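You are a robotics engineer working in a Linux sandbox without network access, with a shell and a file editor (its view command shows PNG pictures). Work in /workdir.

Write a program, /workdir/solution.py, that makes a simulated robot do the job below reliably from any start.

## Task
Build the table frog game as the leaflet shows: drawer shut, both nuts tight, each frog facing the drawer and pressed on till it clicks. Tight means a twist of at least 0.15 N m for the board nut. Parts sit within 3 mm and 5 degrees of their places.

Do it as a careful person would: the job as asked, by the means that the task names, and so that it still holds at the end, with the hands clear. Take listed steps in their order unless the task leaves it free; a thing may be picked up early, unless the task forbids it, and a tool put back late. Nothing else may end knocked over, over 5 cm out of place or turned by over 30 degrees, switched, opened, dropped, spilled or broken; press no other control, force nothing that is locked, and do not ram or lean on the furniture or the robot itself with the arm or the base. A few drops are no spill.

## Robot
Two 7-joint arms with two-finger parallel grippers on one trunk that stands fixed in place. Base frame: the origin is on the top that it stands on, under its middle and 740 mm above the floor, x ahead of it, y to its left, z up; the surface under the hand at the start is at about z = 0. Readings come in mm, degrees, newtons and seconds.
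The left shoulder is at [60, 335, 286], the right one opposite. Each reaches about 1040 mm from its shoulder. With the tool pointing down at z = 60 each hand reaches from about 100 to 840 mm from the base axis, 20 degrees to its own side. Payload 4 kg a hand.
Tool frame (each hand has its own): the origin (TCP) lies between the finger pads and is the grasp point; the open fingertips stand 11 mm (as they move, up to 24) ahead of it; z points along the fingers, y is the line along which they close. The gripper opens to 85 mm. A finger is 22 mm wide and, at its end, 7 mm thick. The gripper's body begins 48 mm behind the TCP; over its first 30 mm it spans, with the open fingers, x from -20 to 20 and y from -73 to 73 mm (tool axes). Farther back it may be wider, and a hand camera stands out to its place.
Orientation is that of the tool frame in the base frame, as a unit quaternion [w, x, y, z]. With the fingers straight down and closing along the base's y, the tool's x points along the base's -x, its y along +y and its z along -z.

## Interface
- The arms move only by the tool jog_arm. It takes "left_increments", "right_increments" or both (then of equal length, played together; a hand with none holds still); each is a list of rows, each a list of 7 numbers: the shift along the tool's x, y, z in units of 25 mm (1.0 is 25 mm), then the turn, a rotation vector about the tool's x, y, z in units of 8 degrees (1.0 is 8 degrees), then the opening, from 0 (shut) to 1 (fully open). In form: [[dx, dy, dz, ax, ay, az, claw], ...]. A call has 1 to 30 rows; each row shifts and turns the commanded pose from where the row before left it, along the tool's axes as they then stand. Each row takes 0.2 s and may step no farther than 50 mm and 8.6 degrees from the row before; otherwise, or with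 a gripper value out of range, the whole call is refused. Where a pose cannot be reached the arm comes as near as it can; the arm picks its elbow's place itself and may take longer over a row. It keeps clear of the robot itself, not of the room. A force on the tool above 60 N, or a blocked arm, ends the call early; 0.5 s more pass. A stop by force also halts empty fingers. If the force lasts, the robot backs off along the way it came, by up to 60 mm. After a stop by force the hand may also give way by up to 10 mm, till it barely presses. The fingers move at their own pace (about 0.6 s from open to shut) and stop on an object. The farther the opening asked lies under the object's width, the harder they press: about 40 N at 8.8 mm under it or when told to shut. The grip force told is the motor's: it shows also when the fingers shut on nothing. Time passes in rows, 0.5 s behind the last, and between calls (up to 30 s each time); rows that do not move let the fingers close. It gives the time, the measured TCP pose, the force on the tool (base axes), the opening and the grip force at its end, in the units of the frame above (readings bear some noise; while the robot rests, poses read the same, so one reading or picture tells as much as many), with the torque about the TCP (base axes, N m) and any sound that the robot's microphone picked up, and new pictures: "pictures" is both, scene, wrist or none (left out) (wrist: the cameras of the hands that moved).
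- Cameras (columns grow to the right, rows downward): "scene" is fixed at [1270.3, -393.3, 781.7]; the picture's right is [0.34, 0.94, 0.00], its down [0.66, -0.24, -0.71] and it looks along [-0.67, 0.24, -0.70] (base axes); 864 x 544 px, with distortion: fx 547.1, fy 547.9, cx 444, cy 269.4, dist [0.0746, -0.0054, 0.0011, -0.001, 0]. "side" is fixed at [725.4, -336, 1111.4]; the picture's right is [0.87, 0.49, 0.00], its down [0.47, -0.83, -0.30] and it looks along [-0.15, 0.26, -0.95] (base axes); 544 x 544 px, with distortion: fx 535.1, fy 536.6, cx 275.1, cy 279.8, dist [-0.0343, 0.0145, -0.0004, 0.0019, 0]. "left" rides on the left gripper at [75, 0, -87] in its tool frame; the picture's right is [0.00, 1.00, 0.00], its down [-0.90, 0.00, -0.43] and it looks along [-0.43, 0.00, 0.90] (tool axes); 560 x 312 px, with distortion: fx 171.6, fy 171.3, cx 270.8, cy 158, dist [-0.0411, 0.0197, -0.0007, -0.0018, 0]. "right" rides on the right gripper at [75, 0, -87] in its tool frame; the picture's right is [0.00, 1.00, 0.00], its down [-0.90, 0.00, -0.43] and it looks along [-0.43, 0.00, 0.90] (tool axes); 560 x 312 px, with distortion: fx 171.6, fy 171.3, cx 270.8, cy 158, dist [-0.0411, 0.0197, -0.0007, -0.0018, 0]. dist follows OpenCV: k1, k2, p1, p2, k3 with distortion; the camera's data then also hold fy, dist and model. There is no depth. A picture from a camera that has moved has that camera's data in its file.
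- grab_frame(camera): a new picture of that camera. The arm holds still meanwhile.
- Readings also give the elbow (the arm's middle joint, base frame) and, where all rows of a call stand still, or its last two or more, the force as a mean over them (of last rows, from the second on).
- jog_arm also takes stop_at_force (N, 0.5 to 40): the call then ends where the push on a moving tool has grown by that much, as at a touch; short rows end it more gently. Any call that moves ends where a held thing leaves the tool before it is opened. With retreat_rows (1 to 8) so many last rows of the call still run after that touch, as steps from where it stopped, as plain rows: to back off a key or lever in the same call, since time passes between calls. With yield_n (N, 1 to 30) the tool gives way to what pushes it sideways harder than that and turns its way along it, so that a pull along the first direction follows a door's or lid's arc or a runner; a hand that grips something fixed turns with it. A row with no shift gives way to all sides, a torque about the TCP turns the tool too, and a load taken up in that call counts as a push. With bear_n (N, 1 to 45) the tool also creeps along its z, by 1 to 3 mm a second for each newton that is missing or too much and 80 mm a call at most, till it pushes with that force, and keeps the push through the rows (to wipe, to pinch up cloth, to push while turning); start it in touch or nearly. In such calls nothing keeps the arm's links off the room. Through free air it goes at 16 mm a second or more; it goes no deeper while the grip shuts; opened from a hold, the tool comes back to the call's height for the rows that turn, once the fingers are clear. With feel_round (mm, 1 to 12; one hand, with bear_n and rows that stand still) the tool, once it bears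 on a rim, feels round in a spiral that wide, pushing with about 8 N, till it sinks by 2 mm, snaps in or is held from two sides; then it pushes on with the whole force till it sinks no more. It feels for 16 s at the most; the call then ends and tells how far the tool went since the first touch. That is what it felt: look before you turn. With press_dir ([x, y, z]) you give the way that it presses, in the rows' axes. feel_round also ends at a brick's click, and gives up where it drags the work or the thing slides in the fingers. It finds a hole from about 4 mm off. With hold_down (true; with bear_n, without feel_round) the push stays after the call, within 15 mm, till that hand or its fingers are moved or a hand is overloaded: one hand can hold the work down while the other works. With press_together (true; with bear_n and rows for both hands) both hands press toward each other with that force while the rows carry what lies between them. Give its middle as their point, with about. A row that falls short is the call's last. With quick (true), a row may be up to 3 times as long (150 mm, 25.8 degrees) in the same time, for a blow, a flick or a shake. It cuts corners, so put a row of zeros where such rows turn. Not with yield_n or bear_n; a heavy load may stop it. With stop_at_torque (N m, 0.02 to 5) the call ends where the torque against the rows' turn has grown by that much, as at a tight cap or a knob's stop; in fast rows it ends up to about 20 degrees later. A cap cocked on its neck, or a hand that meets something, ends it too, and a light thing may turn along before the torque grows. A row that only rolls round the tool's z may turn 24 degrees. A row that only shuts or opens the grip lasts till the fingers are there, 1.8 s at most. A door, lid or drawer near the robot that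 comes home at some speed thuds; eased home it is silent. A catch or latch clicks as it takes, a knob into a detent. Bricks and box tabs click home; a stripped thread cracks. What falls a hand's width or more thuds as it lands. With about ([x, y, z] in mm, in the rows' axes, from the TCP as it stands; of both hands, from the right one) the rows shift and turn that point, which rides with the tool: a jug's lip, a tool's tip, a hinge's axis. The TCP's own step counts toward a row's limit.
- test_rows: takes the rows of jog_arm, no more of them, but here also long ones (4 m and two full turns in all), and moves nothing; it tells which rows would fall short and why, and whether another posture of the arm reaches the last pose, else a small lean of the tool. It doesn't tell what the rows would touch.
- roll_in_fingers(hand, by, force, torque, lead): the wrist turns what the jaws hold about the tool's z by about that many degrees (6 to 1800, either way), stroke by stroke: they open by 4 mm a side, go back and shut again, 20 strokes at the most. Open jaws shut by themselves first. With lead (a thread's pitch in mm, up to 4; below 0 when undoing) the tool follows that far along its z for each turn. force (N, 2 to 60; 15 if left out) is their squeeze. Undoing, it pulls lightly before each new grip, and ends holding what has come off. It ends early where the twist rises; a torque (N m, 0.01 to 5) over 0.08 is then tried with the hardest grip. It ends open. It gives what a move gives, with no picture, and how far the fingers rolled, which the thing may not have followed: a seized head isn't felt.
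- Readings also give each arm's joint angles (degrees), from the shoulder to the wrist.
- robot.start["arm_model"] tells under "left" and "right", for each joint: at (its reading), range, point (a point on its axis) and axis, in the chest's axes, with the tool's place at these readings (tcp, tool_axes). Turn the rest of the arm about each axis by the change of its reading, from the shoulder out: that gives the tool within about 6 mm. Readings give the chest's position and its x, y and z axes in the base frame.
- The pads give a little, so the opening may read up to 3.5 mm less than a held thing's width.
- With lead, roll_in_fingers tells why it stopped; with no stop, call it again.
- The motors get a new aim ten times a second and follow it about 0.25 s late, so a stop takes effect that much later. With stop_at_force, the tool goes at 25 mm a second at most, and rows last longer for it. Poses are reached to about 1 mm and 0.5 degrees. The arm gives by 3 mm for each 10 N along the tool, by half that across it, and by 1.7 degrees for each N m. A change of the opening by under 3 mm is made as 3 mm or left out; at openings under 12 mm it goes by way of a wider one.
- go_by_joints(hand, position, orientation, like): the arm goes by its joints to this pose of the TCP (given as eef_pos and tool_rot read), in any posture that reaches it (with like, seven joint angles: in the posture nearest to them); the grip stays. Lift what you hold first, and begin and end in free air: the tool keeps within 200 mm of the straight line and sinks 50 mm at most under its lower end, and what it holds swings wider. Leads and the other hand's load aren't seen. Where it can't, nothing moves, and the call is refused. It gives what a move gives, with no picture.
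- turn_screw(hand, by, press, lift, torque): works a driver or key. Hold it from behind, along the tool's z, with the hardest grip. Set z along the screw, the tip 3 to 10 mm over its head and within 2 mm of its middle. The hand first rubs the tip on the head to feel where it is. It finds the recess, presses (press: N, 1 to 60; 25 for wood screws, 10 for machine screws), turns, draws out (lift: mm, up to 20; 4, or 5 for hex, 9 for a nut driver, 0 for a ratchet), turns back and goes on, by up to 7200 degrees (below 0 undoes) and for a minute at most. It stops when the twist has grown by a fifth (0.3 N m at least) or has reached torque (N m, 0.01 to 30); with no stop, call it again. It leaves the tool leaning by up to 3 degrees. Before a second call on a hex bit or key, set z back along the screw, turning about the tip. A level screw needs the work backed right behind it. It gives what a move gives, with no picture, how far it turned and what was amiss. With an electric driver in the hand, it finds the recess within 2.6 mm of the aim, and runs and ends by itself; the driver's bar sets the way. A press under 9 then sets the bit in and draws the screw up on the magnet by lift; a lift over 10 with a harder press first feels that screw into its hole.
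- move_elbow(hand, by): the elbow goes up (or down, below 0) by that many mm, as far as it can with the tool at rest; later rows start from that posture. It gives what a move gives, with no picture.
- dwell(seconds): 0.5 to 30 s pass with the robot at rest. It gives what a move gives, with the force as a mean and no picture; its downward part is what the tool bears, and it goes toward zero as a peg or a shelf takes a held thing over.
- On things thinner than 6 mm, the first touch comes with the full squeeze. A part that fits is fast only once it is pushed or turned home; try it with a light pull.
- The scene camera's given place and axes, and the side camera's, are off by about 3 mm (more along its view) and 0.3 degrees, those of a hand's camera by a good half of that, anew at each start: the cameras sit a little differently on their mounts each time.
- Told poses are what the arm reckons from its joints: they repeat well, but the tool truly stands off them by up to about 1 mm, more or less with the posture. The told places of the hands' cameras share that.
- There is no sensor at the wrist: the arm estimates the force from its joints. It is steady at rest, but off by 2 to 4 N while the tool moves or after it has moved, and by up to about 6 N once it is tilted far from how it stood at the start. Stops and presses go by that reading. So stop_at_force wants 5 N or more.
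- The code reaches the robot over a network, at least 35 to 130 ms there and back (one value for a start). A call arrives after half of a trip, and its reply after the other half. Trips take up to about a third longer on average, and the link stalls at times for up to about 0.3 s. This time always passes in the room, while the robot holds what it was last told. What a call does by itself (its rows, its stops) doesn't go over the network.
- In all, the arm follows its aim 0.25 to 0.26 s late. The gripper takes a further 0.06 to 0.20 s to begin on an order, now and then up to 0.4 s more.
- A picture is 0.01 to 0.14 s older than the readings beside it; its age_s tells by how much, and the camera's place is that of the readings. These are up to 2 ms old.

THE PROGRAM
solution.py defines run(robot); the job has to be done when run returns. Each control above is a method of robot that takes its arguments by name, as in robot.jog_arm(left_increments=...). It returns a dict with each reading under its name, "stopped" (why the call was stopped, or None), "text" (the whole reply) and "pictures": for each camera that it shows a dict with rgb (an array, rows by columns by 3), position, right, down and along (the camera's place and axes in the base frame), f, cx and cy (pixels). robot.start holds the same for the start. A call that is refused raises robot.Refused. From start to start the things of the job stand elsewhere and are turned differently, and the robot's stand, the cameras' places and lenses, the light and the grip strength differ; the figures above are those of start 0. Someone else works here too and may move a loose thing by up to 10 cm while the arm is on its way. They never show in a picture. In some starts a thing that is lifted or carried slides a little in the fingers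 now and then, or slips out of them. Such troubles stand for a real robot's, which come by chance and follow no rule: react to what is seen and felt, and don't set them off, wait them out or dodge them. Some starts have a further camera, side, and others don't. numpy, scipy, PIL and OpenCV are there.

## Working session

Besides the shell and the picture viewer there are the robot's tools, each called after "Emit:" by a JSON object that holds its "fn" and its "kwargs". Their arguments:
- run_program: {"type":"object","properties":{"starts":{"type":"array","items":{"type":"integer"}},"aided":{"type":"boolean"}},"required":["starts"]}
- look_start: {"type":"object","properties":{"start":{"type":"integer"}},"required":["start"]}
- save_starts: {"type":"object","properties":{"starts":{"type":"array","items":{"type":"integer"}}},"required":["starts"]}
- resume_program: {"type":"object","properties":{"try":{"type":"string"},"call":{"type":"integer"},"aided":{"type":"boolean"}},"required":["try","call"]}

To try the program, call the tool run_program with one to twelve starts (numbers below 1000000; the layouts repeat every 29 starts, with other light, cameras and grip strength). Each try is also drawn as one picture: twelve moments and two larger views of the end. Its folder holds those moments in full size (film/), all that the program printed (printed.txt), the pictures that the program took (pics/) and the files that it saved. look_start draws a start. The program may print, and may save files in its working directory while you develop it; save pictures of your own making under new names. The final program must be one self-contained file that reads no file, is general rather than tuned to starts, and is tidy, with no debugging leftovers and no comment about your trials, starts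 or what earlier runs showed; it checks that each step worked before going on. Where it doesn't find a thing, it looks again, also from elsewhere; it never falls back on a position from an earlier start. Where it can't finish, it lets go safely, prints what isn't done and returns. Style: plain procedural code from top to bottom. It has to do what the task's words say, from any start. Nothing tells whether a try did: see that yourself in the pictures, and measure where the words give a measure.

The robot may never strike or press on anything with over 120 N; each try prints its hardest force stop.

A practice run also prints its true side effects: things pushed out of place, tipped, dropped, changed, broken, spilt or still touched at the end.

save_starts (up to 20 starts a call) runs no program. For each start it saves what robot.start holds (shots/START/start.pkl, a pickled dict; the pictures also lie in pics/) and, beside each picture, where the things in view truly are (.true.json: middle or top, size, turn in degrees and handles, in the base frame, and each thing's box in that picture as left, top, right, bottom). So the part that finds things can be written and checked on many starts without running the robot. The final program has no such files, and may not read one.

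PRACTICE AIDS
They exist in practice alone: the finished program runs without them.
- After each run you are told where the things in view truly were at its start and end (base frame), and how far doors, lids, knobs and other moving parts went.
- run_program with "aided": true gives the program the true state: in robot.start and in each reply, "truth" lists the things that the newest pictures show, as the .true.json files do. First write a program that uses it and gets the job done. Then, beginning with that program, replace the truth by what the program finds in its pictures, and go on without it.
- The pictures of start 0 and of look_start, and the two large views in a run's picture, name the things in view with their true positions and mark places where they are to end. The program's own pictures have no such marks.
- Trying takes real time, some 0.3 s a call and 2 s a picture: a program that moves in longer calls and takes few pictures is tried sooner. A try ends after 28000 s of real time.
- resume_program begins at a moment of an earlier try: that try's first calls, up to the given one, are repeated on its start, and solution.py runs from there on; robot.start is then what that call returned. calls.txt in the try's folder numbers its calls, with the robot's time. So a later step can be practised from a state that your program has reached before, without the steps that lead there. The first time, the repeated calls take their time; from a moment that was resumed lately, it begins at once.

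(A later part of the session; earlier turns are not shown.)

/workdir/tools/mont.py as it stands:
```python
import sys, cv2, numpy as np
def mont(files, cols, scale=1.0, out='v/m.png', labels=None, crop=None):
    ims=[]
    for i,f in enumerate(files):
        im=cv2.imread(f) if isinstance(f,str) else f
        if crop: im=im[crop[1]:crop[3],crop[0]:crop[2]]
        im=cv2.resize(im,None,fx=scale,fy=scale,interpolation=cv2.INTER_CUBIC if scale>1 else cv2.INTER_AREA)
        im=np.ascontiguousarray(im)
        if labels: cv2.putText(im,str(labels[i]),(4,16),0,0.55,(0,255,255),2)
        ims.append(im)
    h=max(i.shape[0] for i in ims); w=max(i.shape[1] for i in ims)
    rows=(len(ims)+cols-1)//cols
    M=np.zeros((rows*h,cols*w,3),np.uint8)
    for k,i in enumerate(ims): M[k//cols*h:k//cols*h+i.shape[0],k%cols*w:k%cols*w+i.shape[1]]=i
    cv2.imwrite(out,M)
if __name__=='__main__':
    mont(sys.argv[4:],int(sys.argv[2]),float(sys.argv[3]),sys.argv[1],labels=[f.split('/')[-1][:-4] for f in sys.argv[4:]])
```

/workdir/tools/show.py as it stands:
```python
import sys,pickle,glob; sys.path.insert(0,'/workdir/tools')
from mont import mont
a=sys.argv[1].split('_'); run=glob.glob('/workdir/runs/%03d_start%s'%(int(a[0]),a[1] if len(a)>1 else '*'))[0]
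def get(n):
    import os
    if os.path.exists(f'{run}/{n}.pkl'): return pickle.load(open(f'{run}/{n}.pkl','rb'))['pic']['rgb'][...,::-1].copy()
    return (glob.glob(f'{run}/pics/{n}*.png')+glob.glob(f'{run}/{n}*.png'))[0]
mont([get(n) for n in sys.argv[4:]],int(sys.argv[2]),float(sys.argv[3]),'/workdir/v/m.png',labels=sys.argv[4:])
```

```bash
cd /workdir; grep -v -E "^(left_|chest|right_elbow|right_joint|right_tool)" runs/007_start20/printed.txt | cut -c1-250; python3 tools/show.py 7 2 1.4 gA gB gC gAr
```

```text
cmd [0, 0, 0, 0, 0, 0] cam-aim [ 0.51 -0.82  1.  ] [-0.25  0.07  0.23] eef-aim [ 0.  -0.1  0.3] [-0.34  0.    0.23] [2.3, 2.1, -0.9] 
cmd [0, 0, 0, 0, 0, 0] cam-aim [ 0.5  -0.82  0.89] [-0.25  0.07  0.23] eef-aim [ 0.  -0.1  0.2] [-0.34  0.    0.23] [2.3, 2.0, -0.9] 
cmd [0.3, 0, 0, 0, 0, 0] cam-aim [ 0.2  -0.82  0.89] [-0.25  0.07  0.23] eef-aim [-0.3 -0.1  0.2] [-0.34  0.    0.23] [2.2, 2.0, -0.9] 
cmd [0.3, 0, 0, 0, 0, 0] cam-aim [-0.1  -0.82  0.89] [-0.25  0.07  0.23] eef-aim [-0.6 -0.1  0.2] [-0.34  0.    0.23] [2.3, 2.0, -0.9] 
cmd [0.3, 0, 0, 0, 0, 0] cam-aim [ 0.99 -0.9   1.07] [-0.26  0.06  0.22] eef-aim [0.4 0.1 0.3] [-0.34  0.    0.23] [3.6, 0.8, -1.4] 
cmd [0.3, 0, 0, 0, 0, 0] cam-aim [ 0.49 -0.9   0.97] [-0.26  0.06  0.23] eef-aim [-0.   0.1  0.2] [-0.34  0.    0.23] [3.6, 0.8, -1.5] 
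cmd [-0.3, 0, 0, 0, 0, 0] cam-aim [ 0.79 -0.9   1.08] [-0.26  0.06  0.23] eef-aim [0.3 0.1 0.3] [-0.34  0.    0.23] [3.6, 0.8, -1.4] 
cmd [-0.3, 0, 0, 0, 0, 0] cam-aim [ 1.09 -0.9   1.07] [-0.26  0.06  0.23] eef-aim [0.6 0.1 0.3] [-0.34  0.    0.23] [3.5, 0.8, -1.5] 
cmd [-0.3, 0, 0, 0, 0, 0] cam-aim [ 0.73 -0.92  1.11] [-0.25  0.08  0.23] eef-aim [ 0.3 -0.2  0.5] [-0.34  0.    0.23] [3.2, 2.0, -0.8] 
cmd [0, 0.5, 0, 0, 0, 0] cam-aim [ 0.67 -1.43  0.86] [-0.24  0.05  0.22] eef-aim [ 0.2 -0.7  0.2] [-0.34  0.    0.23] [3.1, 1.9, -0.8] 
cmd [0, 0.5, 0, 0, 0, 0] cam-aim [ 0.57 -0.54  0.76] [-0.24  0.05  0.23] eef-aim [-0.3  0.3  0.2] [-0.23  0.    0.23] [3.2, -0.2, -1.6] 
cmd [0, -0.5, 0, 0, 0, 0] cam-aim [ 0.7  -0.7   0.89] [-0.27  0.07  0.23] eef-aim [0.1 0.2 0.4] [-0.34  0.    0.23] [3.6, 1.3, -0.3] 
cmd [0, -0.5, 0, 0, 0, 0] cam-aim [ 0.6  -0.11  0.89] [-0.25  0.07  0.22] eef-aim [0.  0.8 0.4] [-0.34  0.    0.23] [3.6, 1.3, -0.2] 
cmd [0, 0, 10, 0, 0, 0] cam-aim [ 1.07 -0.82  0.55] [-0.26  0.11  0.25] eef-aim [ 0.6 -0.3  0. ] [-0.34  0.11  0.23] [2.9, 1.9, -0.7] 
cmd [0, 0, -10, 0, 0, 0] cam-aim [ 0.85 -0.2   0.34] [-0.23  0.03  0.19] eef-aim [ 0.3  0.6 -0.4] [-0.34  0.    0.23] [2.1, 1.1, -2.5] 
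cmd [0, 0, 10, 0, 0, 0] cam-aim [ 1.18 -1.07  0.56] [-0.24  0.12  0.26] eef-aim [ 0.4 -0.1 -0.1] [-0.34  0.11  0.23] [1.7, 2.9, -0.2] 
cmd [0, 0, 10, 0, 0, 0] cam-aim [ 0.38 -0.14  0.47] [-0.25  0.05  0.17] eef-aim [-0.7  0.4  0. ] [-0.34  0.    0.23] [1.0, 2.1, 1.1] 
cmd [30, 0, 0, 0, 0, 0] cam-aim [ 0.24 -1.44 -0.13] [-0.24 -0.1   0.23] eef-aim [-0.5 -0.6 -0.6] [-0.23 -0.23  0.23] [2.0, 2.6, -1.0] 
cmd [-30, 0, 0, 0, 0, 0] cam-aim [ 0.16 -0.52  1.03] [-0.32  0.17  0.24] eef-aim [-0.3  0.2  0.3] [-0.23  0.11  0.23] [0.6, 1.9, -1.0] 
cmd [0, 30, 0, 0, 0, 0] cam-aim [ 1.02 -0.29  1.21] [-0.17  0.08  0.27] eef-aim [0.3 0.5 0.4] [-0.23  0.    0.34] [2.3, 0.1, 0.8] 
cmd [0, -30, 0, 0, 0, 0] cam-aim [ 0.28 -1.1  -0.03] [-0.28  0.05  0.1 ] eef-aim [-0.3 -0.2 -0.3] [-0.23  0.    0.11] [1.4, 1.5, -0.5] 
cmd [0, 0, 0, 0, 0, 0.2] cam-aim [ 0.38 -1.06  0.07] [-0.19  0.05 -0.09] eef-aim [-0.2 -0.1 -0.3] [-0.23  0.   -0.09] [0.9, 2.4, -0.3] 
cmd [0, 0, 0, 0, 0, 0.2] cam-aim [ 0.38 -1.05  0.08] [-0.2   0.06 -0.28] eef-aim [-0.2 -0.1 -0.3] [-0.23  0.   -0.29] [0.8, 2.5, -0.2] 
cmd [0, 0, 0, 0, 0, 0.2] cam-aim [ 0.5  -1.05  0.3 ] [-0.17  0.08  0.01] eef-aim [-0.2 -0.1 -0.2] [-0.23  0.   -0.03] [2.1, 2.0, 0.5] 
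cmd [0, 0, 0, 0, 0, -0.2] cam-aim [ 0.4  -1.04  0.29] [-0.17  0.07  0.21] eef-aim [-0.2 -0.1 -0.3] [-0.23  0.    0.17] [2.1, 2.0, 0.4] 
cmd [0, 0, 0, 0, 0, -0.2] cam-aim [ 0.31 -0.96  0.09] [-0.18  0.07 -0.1 ] eef-aim [-0.2 -0.1 -0.3] [-0.23  0.   -0.09] [2.6, 3.7, 0.8] 
cmd [0, 0, 0, 0, 0, -0.2] cam-aim [ 0.44 -0.97  0.22] [-0.18  0.09  0.11] eef-aim [-0.2 -0.1 -0.2] [-0.23  0.    0.11] [2.6, 3.7, 0.9] 
cmd [0, 0, 0, 0, 0, 0] cam-aim [ 0.44 -0.98  0.22] [-0.18  0.09  0.12] eef-aim [-0.2 -0.1 -0.1] [-0.23  0.    0.11] [2.6, 3.6, 0.9] 
cmd [0, 0, 60, 0, 0, 0] cam-aim [ 1.41 -0.86  0.68] [-0.18  0.14  0.11] eef-aim [ 0.7 -0.1  0. ] [-0.23  0.11  0.11] [2.3, 3.4, -0.8] 
t: 30.1
right_eef_pos: [479.4, -249.9, 23.1]
right_ft_force: [0.8, -0.2, 2.0]
right_torque: [0.1, 0.31, 0.35]
right_gripper_width: 0.0
right_grip_force: 33.9
right joints allow a turn about the tool's z of: [360.0, -70.0]
stopped in row 9 (right hand): the force on the tool changed by as much as was asked; the commanded pose now lies on the row's line, as far along as the tool got [478.9 -250.9 22.4 | yaw 179.9 tilt 0.2]
[479.1 -250.8 22.5 | yaw 179.9 tilt 0.1] [0.9, -0.3, 1.4]
[479.2 -251.4 27.3 | yaw 179.9 tilt 0.1] [0.4, 3.0, -3.0]
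t: 34.4
right_eef_pos: [480.3, -250.0, 23.1]
right_ft_force: [1.4, 1.6, 4.8]
right_mean force: [1.23, 1.75, 4.1]
right_torque: [-0.32, 0.44, 0.32]
right_gripper_width: 0.0
right_grip_force: 34.1
right joints allow a turn about the tool's z of: [360.0, -70.0]
[2.0, -0.7, -0.2] [0.13, 0.36, 0.12]
[1.2, 1.7, 0.4] [-0.19, 0.31, -0.29] 24.1 44.4 None
t: 92.5
right_eef_pos: [401.6, 44.7, 149.7]
right_ft_force: [1.2, 0.3, -14.5]
right_mean force: [0.92, 0.93, -14.15]
right_torque: [0.53, 0.43, 0.18]
right_gripper_width: 24.1
right_grip_force: 44.8
right joints allow a turn about the tool's z of: [190.0, -200.0]
[1.0, 0.7, -14.2] None
t: 98.7
right_eef_pos: [426.5, -52.3, 70.3]
right_ft_force: [1.4, 2.2, -12.0]
right_torque: [0.04, 0.09, 0.09]
right_gripper_width: 24.1
right_grip_force: 45.1
right joints allow a turn about the tool's z of: [170.0, -230.0]
stopped in row 7 (right hand): the force on the tool changed by as much as was asked; the commanded pose now lies on the row's line, as far along as the tool got
```

View /workdir/v/m.png

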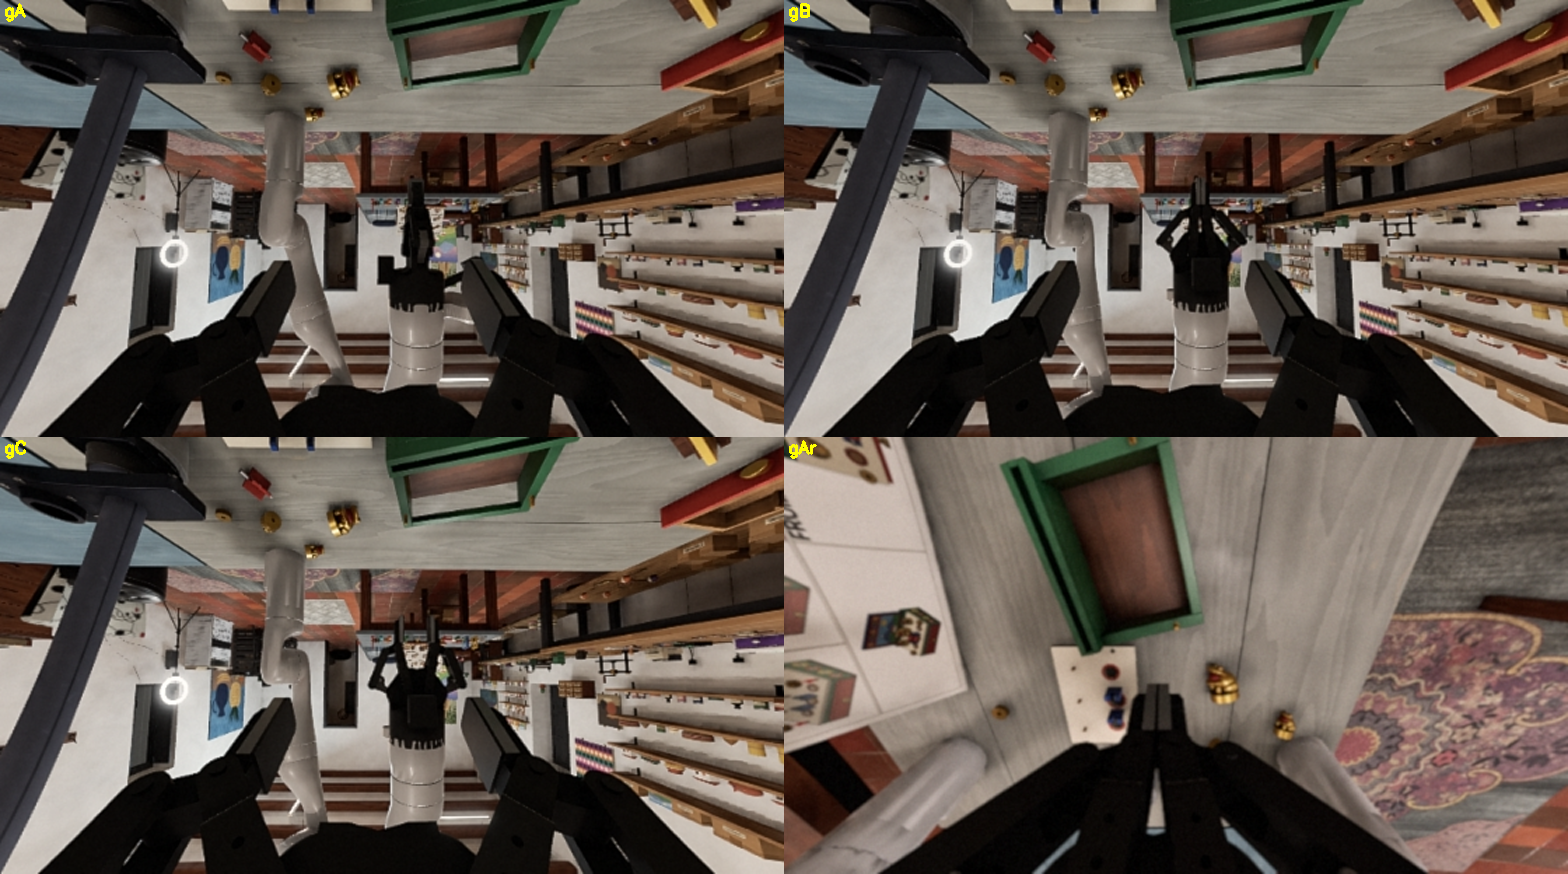

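```bash
cd /workdir && ls -la . dev tools && cat dev/a_math.py dev/b_kin.py
```

```text
.:
total 52
drwxr-xr-x  9 agent agent  4096 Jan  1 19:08 .
drwxr-xr-x 22 root  root   4096 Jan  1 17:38 ..
drwxr-xr-x  2 agent agent  4096 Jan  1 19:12 dev
drwxr-xr-x  2 agent agent  4096 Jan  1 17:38 pics
drwxr-xr-x  8 agent agent  4096 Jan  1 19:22 runs
drwxr-xr-x 31 agent agent  4096 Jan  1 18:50 shots
-rw-r--r--  1 agent agent 11426 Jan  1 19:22 solution.py
drwxr-xr-x  3 agent agent  4096 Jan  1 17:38 start0
drwxr-xr-x  2 agent agent  4096 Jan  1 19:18 tools
drwxr-xr-x  2 agent agent  4096 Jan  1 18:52 v

dev:
total 44
drwxr-xr-x 2 agent agent 4096 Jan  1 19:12 .
drwxr-xr-x 9 agent agent 4096 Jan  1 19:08 ..
-rw-r--r-- 1 agent agent 1847 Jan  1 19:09 a_math.py
-rw-r--r-- 1 agent agent 4304 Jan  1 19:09 b_kin.py
-rw-r--r-- 1 agent agent 2599 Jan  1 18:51 base0.py
-rw-r--r-- 1 agent agent 8962 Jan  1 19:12 c_edges.py
-rw-r--r-- 1 agent agent 1673 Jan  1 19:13 t0.py
-rw-r--r-- 1 agent agent  324 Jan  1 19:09 x_dbg.py

tools:
total 28
drwxr-xr-x 2 agent agent 4096 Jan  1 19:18 .
drwxr-xr-x 9 agent agent 4096 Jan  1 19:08 ..
-rw-r--r-- 1 agent agent 1758 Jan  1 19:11 cam.py
-rw-r--r-- 1 agent agent 2168 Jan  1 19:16 lib.py
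-rw-r--r-- 1 agent agent 2904 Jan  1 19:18 meas.py
-rw-r--r-- 1 agent agent  913 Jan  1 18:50 mont.py
-rw-r--r-- 1 agent agent  530 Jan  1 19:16 show.py
import cv2
import numpy as np
from scipy import ndimage
from scipy.spatial.transform import Rotation

HANDS = ("left", "right")
UP = np.array([0.0, 0.0, 1.0])
S = {}  # what the program knows: the last readings, the places of things, what the hands hold


# ---------------------------------------------------------------- poses (4 x 4, mm and degrees)

def unit(v):
    v = np.asarray(v, float)
    return v / np.maximum(np.linalg.norm(v, axis=-1, keepdims=True), 1e-9)


def shift(x=0.0, y=0.0, z=0.0):
    T = np.eye(4)
    T[:3, 3] = x, y, z
    return T


def turn(axis, degrees):
    T = np.eye(4)
    axis = np.eye(3)["xyz".index(axis)] if isinstance(axis, str) else unit(axis)
    T[:3, :3] = Rotation.from_rotvec(axis * np.radians(degrees)).as_matrix()
    return T


def flat(x, y, yaw, z=0.0):
    return shift(x, y, z) @ turn("z", yaw)


def inv(T):
    return np.linalg.inv(T)


def apply(T, points):
    return np.asarray(points, float) @ T[:3, :3].T + T[:3, 3]


def yaw_of(T):
    return float(np.degrees(np.arctan2(T[1, 0], T[0, 0])))


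def wrap(degrees):
    return (degrees + 180.0) % 360.0 - 180.0


def rotvec(T):
    return np.degrees(Rotation.from_matrix(T[:3, :3]).as_rotvec())


def gap(A, B):
    """Distance and angle between two poses."""
    return float(np.linalg.norm(A[:3, 3] - B[:3, 3])), float(np.linalg.norm(rotvec(inv(A) @ B)))


def nudge(v):
    """The pose made of a shift v[:3] and a rotation vector v[3:]."""
    T = shift(*v[:3])
    T[:3, :3] = Rotation.from_rotvec(np.radians(v[3:])).as_matrix()
    return T


def blend(A, B, share):
    T = A @ nudge([0, 0, 0, *(rotvec(inv(A) @ B) * share)])
    T[:3, 3] = A[:3, 3] + (B[:3, 3] - A[:3, 3]) * share
    return T


def raised(T, height):
    return shift(0, 0, height) @ T


DOWN = turn("y", 180)  # fingers down, closing along y, the camera toward -x


# ---------------------------------------------------------------- the arms

def read_arm(model, chest):
    """Joint points and axes of an arm at zero angles, in the base frame."""
    points = np.array(model["point"] + [model["tcp"]], float)
    axes = unit(model["axis"] + model["tool_axes"])
    for i, angle in enumerate(model["at"]):
        R = turn(axes[i], -angle)[:3, :3]
        points[i + 1:] = (points[i + 1:] - points[i]) @ R.T + points[i]
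        axes[i + 1:] = axes[i + 1:] @ R.T
    return {"points": points + chest, "axes": np.round(axes[:7]), "tool": np.round(axes[7:]).T,
            "range": np.array(model["range"], float)}


def spin(axis, radians):
    K = np.cross(np.eye(3), axis)
    return np.eye(3) + np.sin(radians)[:, None, None] * K + (1 - np.cos(radians))[:, None, None] * (K @ K)


def forward(hand, Q):
    """For each row of joint angles: the joints' points, their axes and the tool's pose."""
    arm = S["arm"][hand]
    Q = np.radians(np.atleast_2d(Q))
    R = np.tile(np.eye(3), (len(Q), 1, 1))
    points, axes = [np.tile(arm["points"][0], (len(Q), 1))], []
    for i in range(7):
        axes.append(R @ arm["axes"][i])
        R = R @ spin(arm["axes"][i], Q[:, i])
        points.append(points[-1] + R @ (arm["points"][i + 1] - arm["points"][i]))
    T = np.tile(np.eye(4), (len(Q), 1, 1))
    T[:, :3, :3], T[:, :3, 3] = R @ arm["tool"], points[-1]
    return np.stack(points, 1), np.stack(axes, 1), T


def follow(hand, Q, T, rounds=4):
    """Moves each row of joint angles, by as little as will do, to its tool pose; tells which arrived."""
    Q = np.array(np.atleast_2d(Q), float)
    for i in range(rounds + 1):
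        points, axes, now = forward(hand, Q)
        miss = np.concatenate([(T[..., :3, 3] - now[:, :3, 3]) / 300, Rotation.from_matrix(
            T[..., :3, :3] @ now[:, :3, :3].transpose(0, 2, 1)).as_rotvec()], 1)
        if i < rounds:
            J = np.concatenate([np.cross(axes, points[:, 7:] - points[:, :7]) / 300, axes], 2)
            step = J @ np.linalg.solve(J.transpose(0, 2, 1) @ J + 1e-4 * np.eye(6), miss[..., None])
            Q += np.clip(np.degrees(step[..., 0]), -25, 25)
    return Q, np.linalg.norm(miss, axis=1) < 0.003


def joint_room(hand, Q):
    """Degrees left to the nearest joint limit; a stretched elbow counts as a limit."""
    low, high = S["arm"][hand]["range"].T
    return np.minimum(Q - low - [0, 0, 0, 6, 0, 0, 0], high - Q).min(-1)


def zyz(R, flip):
    first = np.arctan2(flip * R[:, 1, 2], flip * R[:, 0, 2])
    last = np.arctan2(flip * R[:, 2, 1], -flip * R[:, 2, 0])
    return np.degrees(np.stack([first, flip * np.arccos(np.clip(R[:, 2, 2], -1, 1)), last], 1))


def postures(hand, poses, swivels=(0, -15, 15, -30, 30, -50, 50, -70, 70)):
    """Postures that reach the tool poses, as the poses' indices and the joint angles."""
    arm = S["arm"][hand]
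    poses = np.reshape(poses, (-1, 4, 4))
    shoulder = arm["points"][1]
    upper, fore, tool = np.diff(arm["points"][[1, 3, 5, 7], 2])
    reach = poses[:, :3, 3] - tool * poses[:, :3, 2] - shoulder
    far = np.linalg.norm(reach, axis=1)
    index = np.repeat(np.flatnonzero((far < upper + fore - 1) & (far > 230)), len(swivels))
    if not len(index):
        return index, np.zeros((0, 7))
    swivel = np.radians(np.resize(swivels, len(index)))[:, None]
    reach, far = reach[index], far[index, None]
    n = reach / far
    u = unit(UP - n * n[:, 2:])
    along = (far ** 2 + upper ** 2 - fore ** 2) / (2 * far)
    elbow = along * n + np.sqrt(upper ** 2 - along ** 2) * (np.cos(swivel) * u + np.sin(swivel) * np.cross(n, u))
    z1, z2 = unit(elbow), unit(reach - elbow)
    y = unit(np.cross(z1, z2))
    bend = np.degrees(np.arccos(np.sum(z1 * z2, 1)))[:, None]
    wrist = np.stack([np.cross(y, z2), y, z2], 1) @ poses[index, :3, :3] @ arm["tool"].T
    Q = np.concatenate([np.hstack([zyz(np.stack([np.cross(y, z1), y, z1], 2), a), bend, zyz(wrist, b)])
                        for a in (1, -1) for b in (1, -1)]) * arm["axes"].sum(1)
    index = np.tile(index, 4)
    keep = joint_room(hand, Q) > 0
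    if not keep.any():
        return index[keep], Q[keep]
    index = index[keep]
    Q, arrived = follow(hand, Q[keep], poses[index], 3)
    keep = arrived & (joint_room(hand, Q) > 2)
    return index[keep], Q[keep]
```

```bash
cd /workdir && cat dev/c_edges.py dev/x_dbg.py dev/t0.py tools/lib.py tools/show.py
```

```text
# ---------------------------------------------------------------- pictures and outlines

def project(view, points):
    """Pixels and depths of points given in the base frame."""
    p = (points - view["pose"][:3, 3]) @ view["pose"][:3, :3]
    depth = p[..., 2]
    x, y = p[..., 0] / np.maximum(depth, 1), p[..., 1] / np.maximum(depth, 1)
    k1, k2, p1, p2, k3 = view["dist"]
    r2 = np.minimum(x * x + y * y, 6.0)
    k = 1 + r2 * (k1 + r2 * (k2 + r2 * k3))
    u = x * k + 2 * p1 * x * y + p2 * (r2 + 2 * x * x)
    v = y * k + p1 * (r2 + 2 * y * y) + 2 * p2 * x * y
    K = view["K"]
    return np.stack([K[0, 0] * u + K[0, 2], K[1, 1] * v + K[1, 2]], -1), depth


def in_picture(view, pixels, depth, border=2):
    rows, columns = view["rgb"].shape[:2]
    return ((depth > 20) & (pixels[..., 0] > border) & (pixels[..., 0] < columns - 1 - border)
            & (pixels[..., 1] > border) & (pixels[..., 1] < rows - 1 - border))


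def on_level(view, pixels, z):
    """Where the rays through these pixels meet the level z."""
    pixels = np.reshape(pixels, (-1, 1, 2)).astype(float)
    xy = cv2.undistortPointsIter(pixels, view["K"], view["dist"], None, None, (3, 20, 1e-4))[:, 0]
    rays = np.column_stack([xy, np.ones(len(xy))]) @ view["pose"][:3, :3].T
    eye = view["pose"][:3, 3]
    return eye + rays * ((z - eye[2]) / np.minimum(rays[:, 2], -1e-3))[:, None]


def sample(image, pixels):
    grid = np.reshape(pixels, (pixels.shape[0], -1, 2)).astype(np.float32)
    values = cv2.remap(image, grid, None, cv2.INTER_LINEAR, borderMode=cv2.BORDER_REPLICATE)
    return values.reshape(pixels.shape[:-1] + image.shape[2:])


def into_box(block, points):
    frame = block[0]
    return (points - frame[:3, 3]) @ frame[:3, :3]


def hidden(eye, points, blocks, grow=-0.3):
    """Which of the points lie behind one of the blocks, seen from the eye."""
    covered = np.zeros(len(points), bool)
    for block in blocks:
        start = into_box(block, eye)
        way = into_box(block, points) - start
        way[np.abs(way) < 1e-6] = 1e-6
        half = block[1] + grow
        a, b = (-half - start) / way, (half - start) / way
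        enter, leave = np.minimum(a, b).max(1), np.maximum(a, b).min(1)
        covered |= (enter < leave) & (enter < 1) & (leave > 0)
    return covered


def visible_outline(view, part, T, screens=()):
    """The outline's points that the view shows, with their directions, in the part's own frame."""
    eye = apply(inv(T), view["pose"][:3, 3])
    points, along, facing, radius = np.split(part["outline"], [3, 6, 9], 1)
    points = points + radius * unit(np.cross(along, points - eye))
    seen = (np.sum(facing * (eye - points), 1) >= 0) & in_picture(view, *project(view, apply(T, points)), 4)
    seen[seen] = ~hidden(eye, points[seen], part["blocks"])
    seen[seen] = ~hidden(view["pose"][:3, 3], apply(T, points[seen]), view["screens"] + list(screens), 1.5)
    return points[seen], along[seen]


def find_edges(view, points, along, reach):
    """For outline points: the picture's normal, the nearby edge's pixel and that edge's contrast."""
    pixels = project(view, points)[0]
    tangent = unit(project(view, points + along)[0] - pixels)
    normal = tangent[:, ::-1] * [1, -1]
    steps = np.arange(-reach - 1, reach + 1.01, 0.5)
    grid = (pixels[:, None, None] + steps[:, None, None] * normal[:, None, None]
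            + np.array([-1.2, 0, 1.2])[:, None] * tangent[:, None, None])
    profile = sample(view["soft"], grid).mean(2)
    slope = np.linalg.norm(profile[:, 2:] - profile[:, :-2], axis=2)
    before, middle, after = slope[:, :-2], slope[:, 1:-1], slope[:, 2:]
    contrast = middle / (profile[:, 2:-2].max(2) + 40)
    peaks = (middle >= before) & (middle > after)
    score = peaks * np.sqrt(np.minimum(contrast, 0.3)) * np.exp(-(steps[2:-2] / reach) ** 2 * 0.7)
    pick = np.arange(len(points)), score.argmax(1)
    bow = np.maximum(2 * middle - before - after, 1e-6)
    offset = steps[2:-2][pick[1]] + 0.25 * np.clip((after - before) / bow, -1, 1)[pick]
    return normal, pixels + offset[:, None] * normal, (contrast * peaks)[pick]


def fit_outline(shots, spreads, reaches=(8, 5, 3, 2, 1.5)):
    """Fits numbers, each expected to be 0 give or take its spread, so that outlines lie on edges.

    A shot is (view, part, place, screens); place(numbers) is the part's pose. Returns the numbers and the
    share of the visible outline that lies on an edge."""
    spreads = np.array(spreads, float)
    x = np.zeros(len(spreads))
    share = 0.0
    for reach in np.repeat(reaches, 2):
        rows, misses, weights = [], [], []
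        for view, part, place, screens in shots:
            T = place(x)
            points, along = visible_outline(view, part, T, screens)
            if len(points) < 4:
                continue
            normal, target, contrast = find_edges(view, apply(T, points), along @ T[:3, :3].T, reach)
            pixels = project(view, apply(T, points))[0]
            moved = [project(view, apply(place(x + 0.05 * e), points))[0] for e in np.eye(len(x))]
            rows.append(np.sum((np.array(moved) - pixels) * normal, 2).T / 0.05)
            misses.append(np.sum((target - pixels) * normal, 1))
            weights.append(np.clip((contrast - 0.03) / 0.07, 0, 1))
        if sum(map(len, misses)) < 12:
            return x, 0.0
        J, miss, weight = np.concatenate(rows), np.concatenate(misses), np.concatenate(weights)
        step = np.zeros(len(x))
        for width in (0.6 * reach, 0.4 * reach, 0.3 * reach, 0.3 * reach):
            w = weight / (1 + ((miss - J @ step) / width) ** 2) ** 2 / max(width, 0.5) ** 2 * 0.2
            step = np.linalg.solve(J.T @ (J * w[:, None]) + np.diag(spreads ** -2), J.T @ (w * miss) - x / spreads ** 2)
        x = x + step
        share = float(np.mean((np.abs(miss - J @ step) < 0.8) & (weight > 0.3)))
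    return x, share


# ---------------------------------------------------------------- shapes

def block(x0, x1, y0, y1, z0, z1):
    return shift((x0 + x1) / 2, (y0 + y1) / 2, (z0 + z1) / 2), np.abs([x1 - x0, y1 - y0, z1 - z0]) / 2


def placed(T, blocks):
    return [(T @ frame, half) for frame, half in blocks]


def line(a, b, radius=0.0, pitch=4.0):
    """Outline rows (point, direction, facing, radius) along an edge or, with a radius, a rod's two sides."""
    a, b = np.array(a, float), np.array(b, float)
    count = max(2, int(np.linalg.norm(b - a) / pitch))
    points = a + (b - a) * ((np.arange(count) + 0.5) / count)[:, None]
    return np.array([[*p, *unit(b - a), 0, 0, 0, r] for p in points for r in {radius, -radius}])


def ring(x, y, z, radius, count=24, facing=None):
    """Outline rows round a level circle; facing: (outward, upward) of the side from which it shows."""
    angle = np.arange(count) * 2 * np.pi / count
    c, s, one = np.cos(angle), np.sin(angle), np.ones(count)
    out, upward = facing or (0, 0)
    return np.column_stack([x + radius * c, y + radius * s, z * one, -s, c, 0 * one, out * c, out * s, upward * one, 0 * one])


def loop(x0, x1, y0, y1, z, pitch=4.0):
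    corners = [(x0, y0, z), (x1, y0, z), (x1, y1, z), (x0, y1, z)]
    return np.concatenate([line(corners[i - 1], corners[i], pitch=pitch) for i in range(4)])


def uprights(x0, x1, y0, y1, z0, z1, pitch=4.0):
    return np.concatenate([line((x, y, z0), (x, y, z1), pitch=pitch) for x in (x0, x1) for y in (y0, y1)])


def cage(x0, x1, y0, y1, z0, z1, pitch=4.0):
    return np.concatenate([loop(x0, x1, y0, y1, z0, pitch), loop(x0, x1, y0, y1, z1, pitch),
                           uprights(x0, x1, y0, y1, z0, z1, pitch)])


def moved_outline(T, rows):
    return np.column_stack([apply(T, rows[:, :3]), rows[:, 3:6] @ T[:3, :3].T, rows[:, 6:9] @ T[:3, :3].T, rows[:, 9]])


def fingertip(opening):
    """How far the fingertips stand ahead of the TCP."""
    return float(np.sqrt(57.5 ** 2 - (opening / 2 - 5.7) ** 2) - 33)


def link(a, b, half_width, half_thickness):
    """A bar of the finger's linkage, between two (y, z) points of the tool's frame."""
    way = np.subtract(b, a)
    frame = shift(0, *np.add(a, b) / 2) @ turn("x", np.degrees(np.arctan2(way[1], way[0])))
    return frame, np.array([half_width, np.linalg.norm(way) / 2 + half_thickness / 2, half_thickness])


def gripper_blocks(opening):
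    """The gripper in the tool's frame: pads, their linkages and the body."""
    y, tip = opening / 2, fingertip(opening)
    swing = np.arccos((y - 5.7) / 57.5) - np.radians(49.9)
    knuckle = 30.6 + 31.5 * np.cos(swing) + 4.1 * np.sin(swing), -83.5 + 31.5 * np.sin(swing) - 4.1 * np.cos(swing)
    finger = [block(-11, 11, y, y + 7.5, tip - 38, tip), link((y + 7.5, tip - 42), (y + 25.5, tip - 51), 14, 6),
              link((y + 25.5, tip - 51), knuckle, 14, 6), link(knuckle, (30.6, -83.5), 14, 7),
              link((13.2, -77.5), (y + 7.5, tip - 44.5), 19.5, 6)]
    return finger + placed(turn("z", 180), finger) + [block(-30, 30, -38, 38, -140, -64)]


import pickle, time, sys
np.set_printoptions(precision=2, suppress=True, linewidth=170)
def P(T):
    return '[%.1f %.1f %.1f | yaw %.1f tilt %.1f]' % (*T[:3, 3], yaw_of(T), np.degrees(np.arccos(min(1, abs(T[2, 2])))))
def truth(name, r=None):
    return [t for t in (r or S['robot'].start)['truth'] if t['name'] == name]
def begin(robot):
    S['robot'] = robot; S['now'] = robot.start
    S['arm'] = {h: read_arm(robot.start['arm_model'][h], np.array(robot.start['chest position'])) for h in HANDS} if 'arm_model' in robot.start else None
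def tool(h):
    w, x, y, z = S['now'][h + '_tool_rot']; T = shift(*S['now'][h + '_eef_pos']); T[:3, :3] = Rotation.from_quat([x, y, z, w]).as_matrix(); return T
def joints(h): return np.array(S['now'][h + '_joint angles'])
def go(h, T):
    i, Q = postures(h, T)
    if not len(Q): print('no posture', P(T)); return False
    pts = forward(h, Q)[0]
    cost = np.abs(Q - joints(h)).max(1) * 0.3 - pts[:, 3, 2] * 0.3 + 3 * np.maximum(0, 20 - joint_room(h, Q))
    q = Q[cost.argmin()]
    x, y, z, w = Rotation.from_matrix(T[:3, :3]).as_quat()
    t0 = S['now']['t']; q0 = joints(h)
    try:
        S['now'] = S['robot'].go_by_joints(hand=h, position=T[:3, 3].tolist(), orientation=[w, x, y, z], like=q.tolist())
    except S['robot'].Refused as e:
        print('refused', e, q0, q); return False
    0 and print('go', h, P(T), 'err %.1f %.2f' % gap(T, tool(h)), 'fk err %.1f %.2f' % gap(forward(h, joints(h))[2][0], tool(h)), 'q', q.round(), 'dq', (joints(h) - q).round(1), 'maxmove %.0f dt %.1f' % (np.abs(q - q0).max(), S['now']['t'] - t0), S['now']['stopped'])
    return True
def snap(cam, name):
    r = S['robot'].grab_frame(camera=cam)
    pickle.dump({'pic': r['pictures'][cam], 'cam': cam, 'r': {k: v for k, v in S['now'].items() if k != 'pictures'}}, open(name + '.pkl', 'wb'))
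    if name.endswith('0'): print(r['text'], list(r))
def jog(h, rows, **kw):
    S['now'] = S['robot'].jog_arm(**{h + '_increments': rows}, **kw); return S['now']
import sys,pickle,glob,os
sys.path.insert(0,'/workdir/tools')
from mont import mont
for f in ('a_math','b_kin','c_edges','x_dbg'): exec(open(f'/workdir/dev/{f}.py').read())
def rpose(r,h):
    w,x,y,z=r[h+'_tool_rot']; T=shift(*r[h+'_eef_pos']); T[:3,:3]=Rotation.from_quat([x,y,z,w]).as_matrix(); return T
def mkview(pic,r=None,h=None):
    T=shift(*pic['position']); M=np.column_stack([pic['right'],pic['down'],pic['along']]); u,_,vt=np.linalg.svd(M); T[:3,:3]=u@vt
    v={'rgb':pic['rgb'],'soft':cv2.GaussianBlur(pic['rgb'].astype(np.float32),(0,0),0.6),'pose':T,'K':np.array([[pic['f'],0,pic['cx']],[0,pic.get('fy',pic['f']),pic['cy']],[0,0,1.]]),'dist':np.array(pic['dist'],float),'screens':[]}
    if h in HANDS:
        v['tool']=rpose(r,h); v['opening']=r[h+'_gripper_width']; v['screens']=placed(v['tool'],gripper_blocks(v['opening'])); v['hand']=h
    return v
def rundir(run):
    a=str(run).split('_'); return glob.glob('/workdir/runs/%03d_start%s'%(int(a[0]),a[1] if len(a)>1 else '*'))[0]
def V(run,n,h='right'):
    d=pickle.load(open(rundir(run)+f'/{n}.pkl','rb')); return mkview(d['pic'],d['r'],d.get('cam',h))
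def SV(s,c):
    d=pickle.load(open(f'/workdir/shots/{s}/start.pkl','rb')); return mkview(d['pictures'][c],d,c)
def draw(v,items,s=2,crop=None,pad=25,blocks=()):
    im=cv2.resize(v['rgb'][...,::-1],None,fx=s,fy=s,interpolation=cv2.INTER_CUBIC); allp=[]
    for it in items:
        part,T=it[:2]
        p,a=visible_outline(v,part,T,it[2] if len(it)>2 else ())
        if not len(p): continue
        uv=project(v,apply(T,p))[0]; allp.append(uv)
        for q in uv: cv2.circle(im,(int((q[0]+.5)*s*16-8),int((q[1]+.5)*s*16-8)),14,(255,0,255),-1,cv2.LINE_AA,4)
    for fr,hf in blocks:
        o=cage(-hf[0],hf[0],-hf[1],hf[1],-hf[2],hf[2],1.5); uv,d=project(v,apply(fr,o[:,:3]))
        for q in uv[d>10]: cv2.circle(im,(int((q[0]+.5)*s),int((q[1]+.5)*s)),0,(0,255,0),-1)
    if crop=='auto' and allp:
        a=np.vstack(allp); crop=[*np.maximum(a.min(0)-pad,0).astype(int),*(a.max(0)+pad).astype(int)]
    if crop is not None and not isinstance(crop,str): im=im[int(crop[1]*s):int(crop[3]*s),int(crop[0]*s):int(crop[2]*s)]
    return im
import sys,pickle,glob; sys.path.insert(0,'/workdir/tools')
from mont import mont
a=sys.argv[1].split('_'); run=glob.glob('/workdir/runs/%03d_start%s'%(int(a[0]),a[1] if len(a)>1 else '*'))[0]
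def get(n):
    import os
    if os.path.exists(f'{run}/{n}.pkl'): return pickle.load(open(f'{run}/{n}.pkl','rb'))['pic']['rgb'][...,::-1].copy()
    return (glob.glob(f'{run}/pics/{n}*.png')+glob.glob(f'{run}/{n}*.png'))[0]
mont([get(n) for n in sys.argv[4:]],int(sys.argv[2]),float(sys.argv[3]),'/workdir/v/m.png',labels=sys.argv[4:])
```

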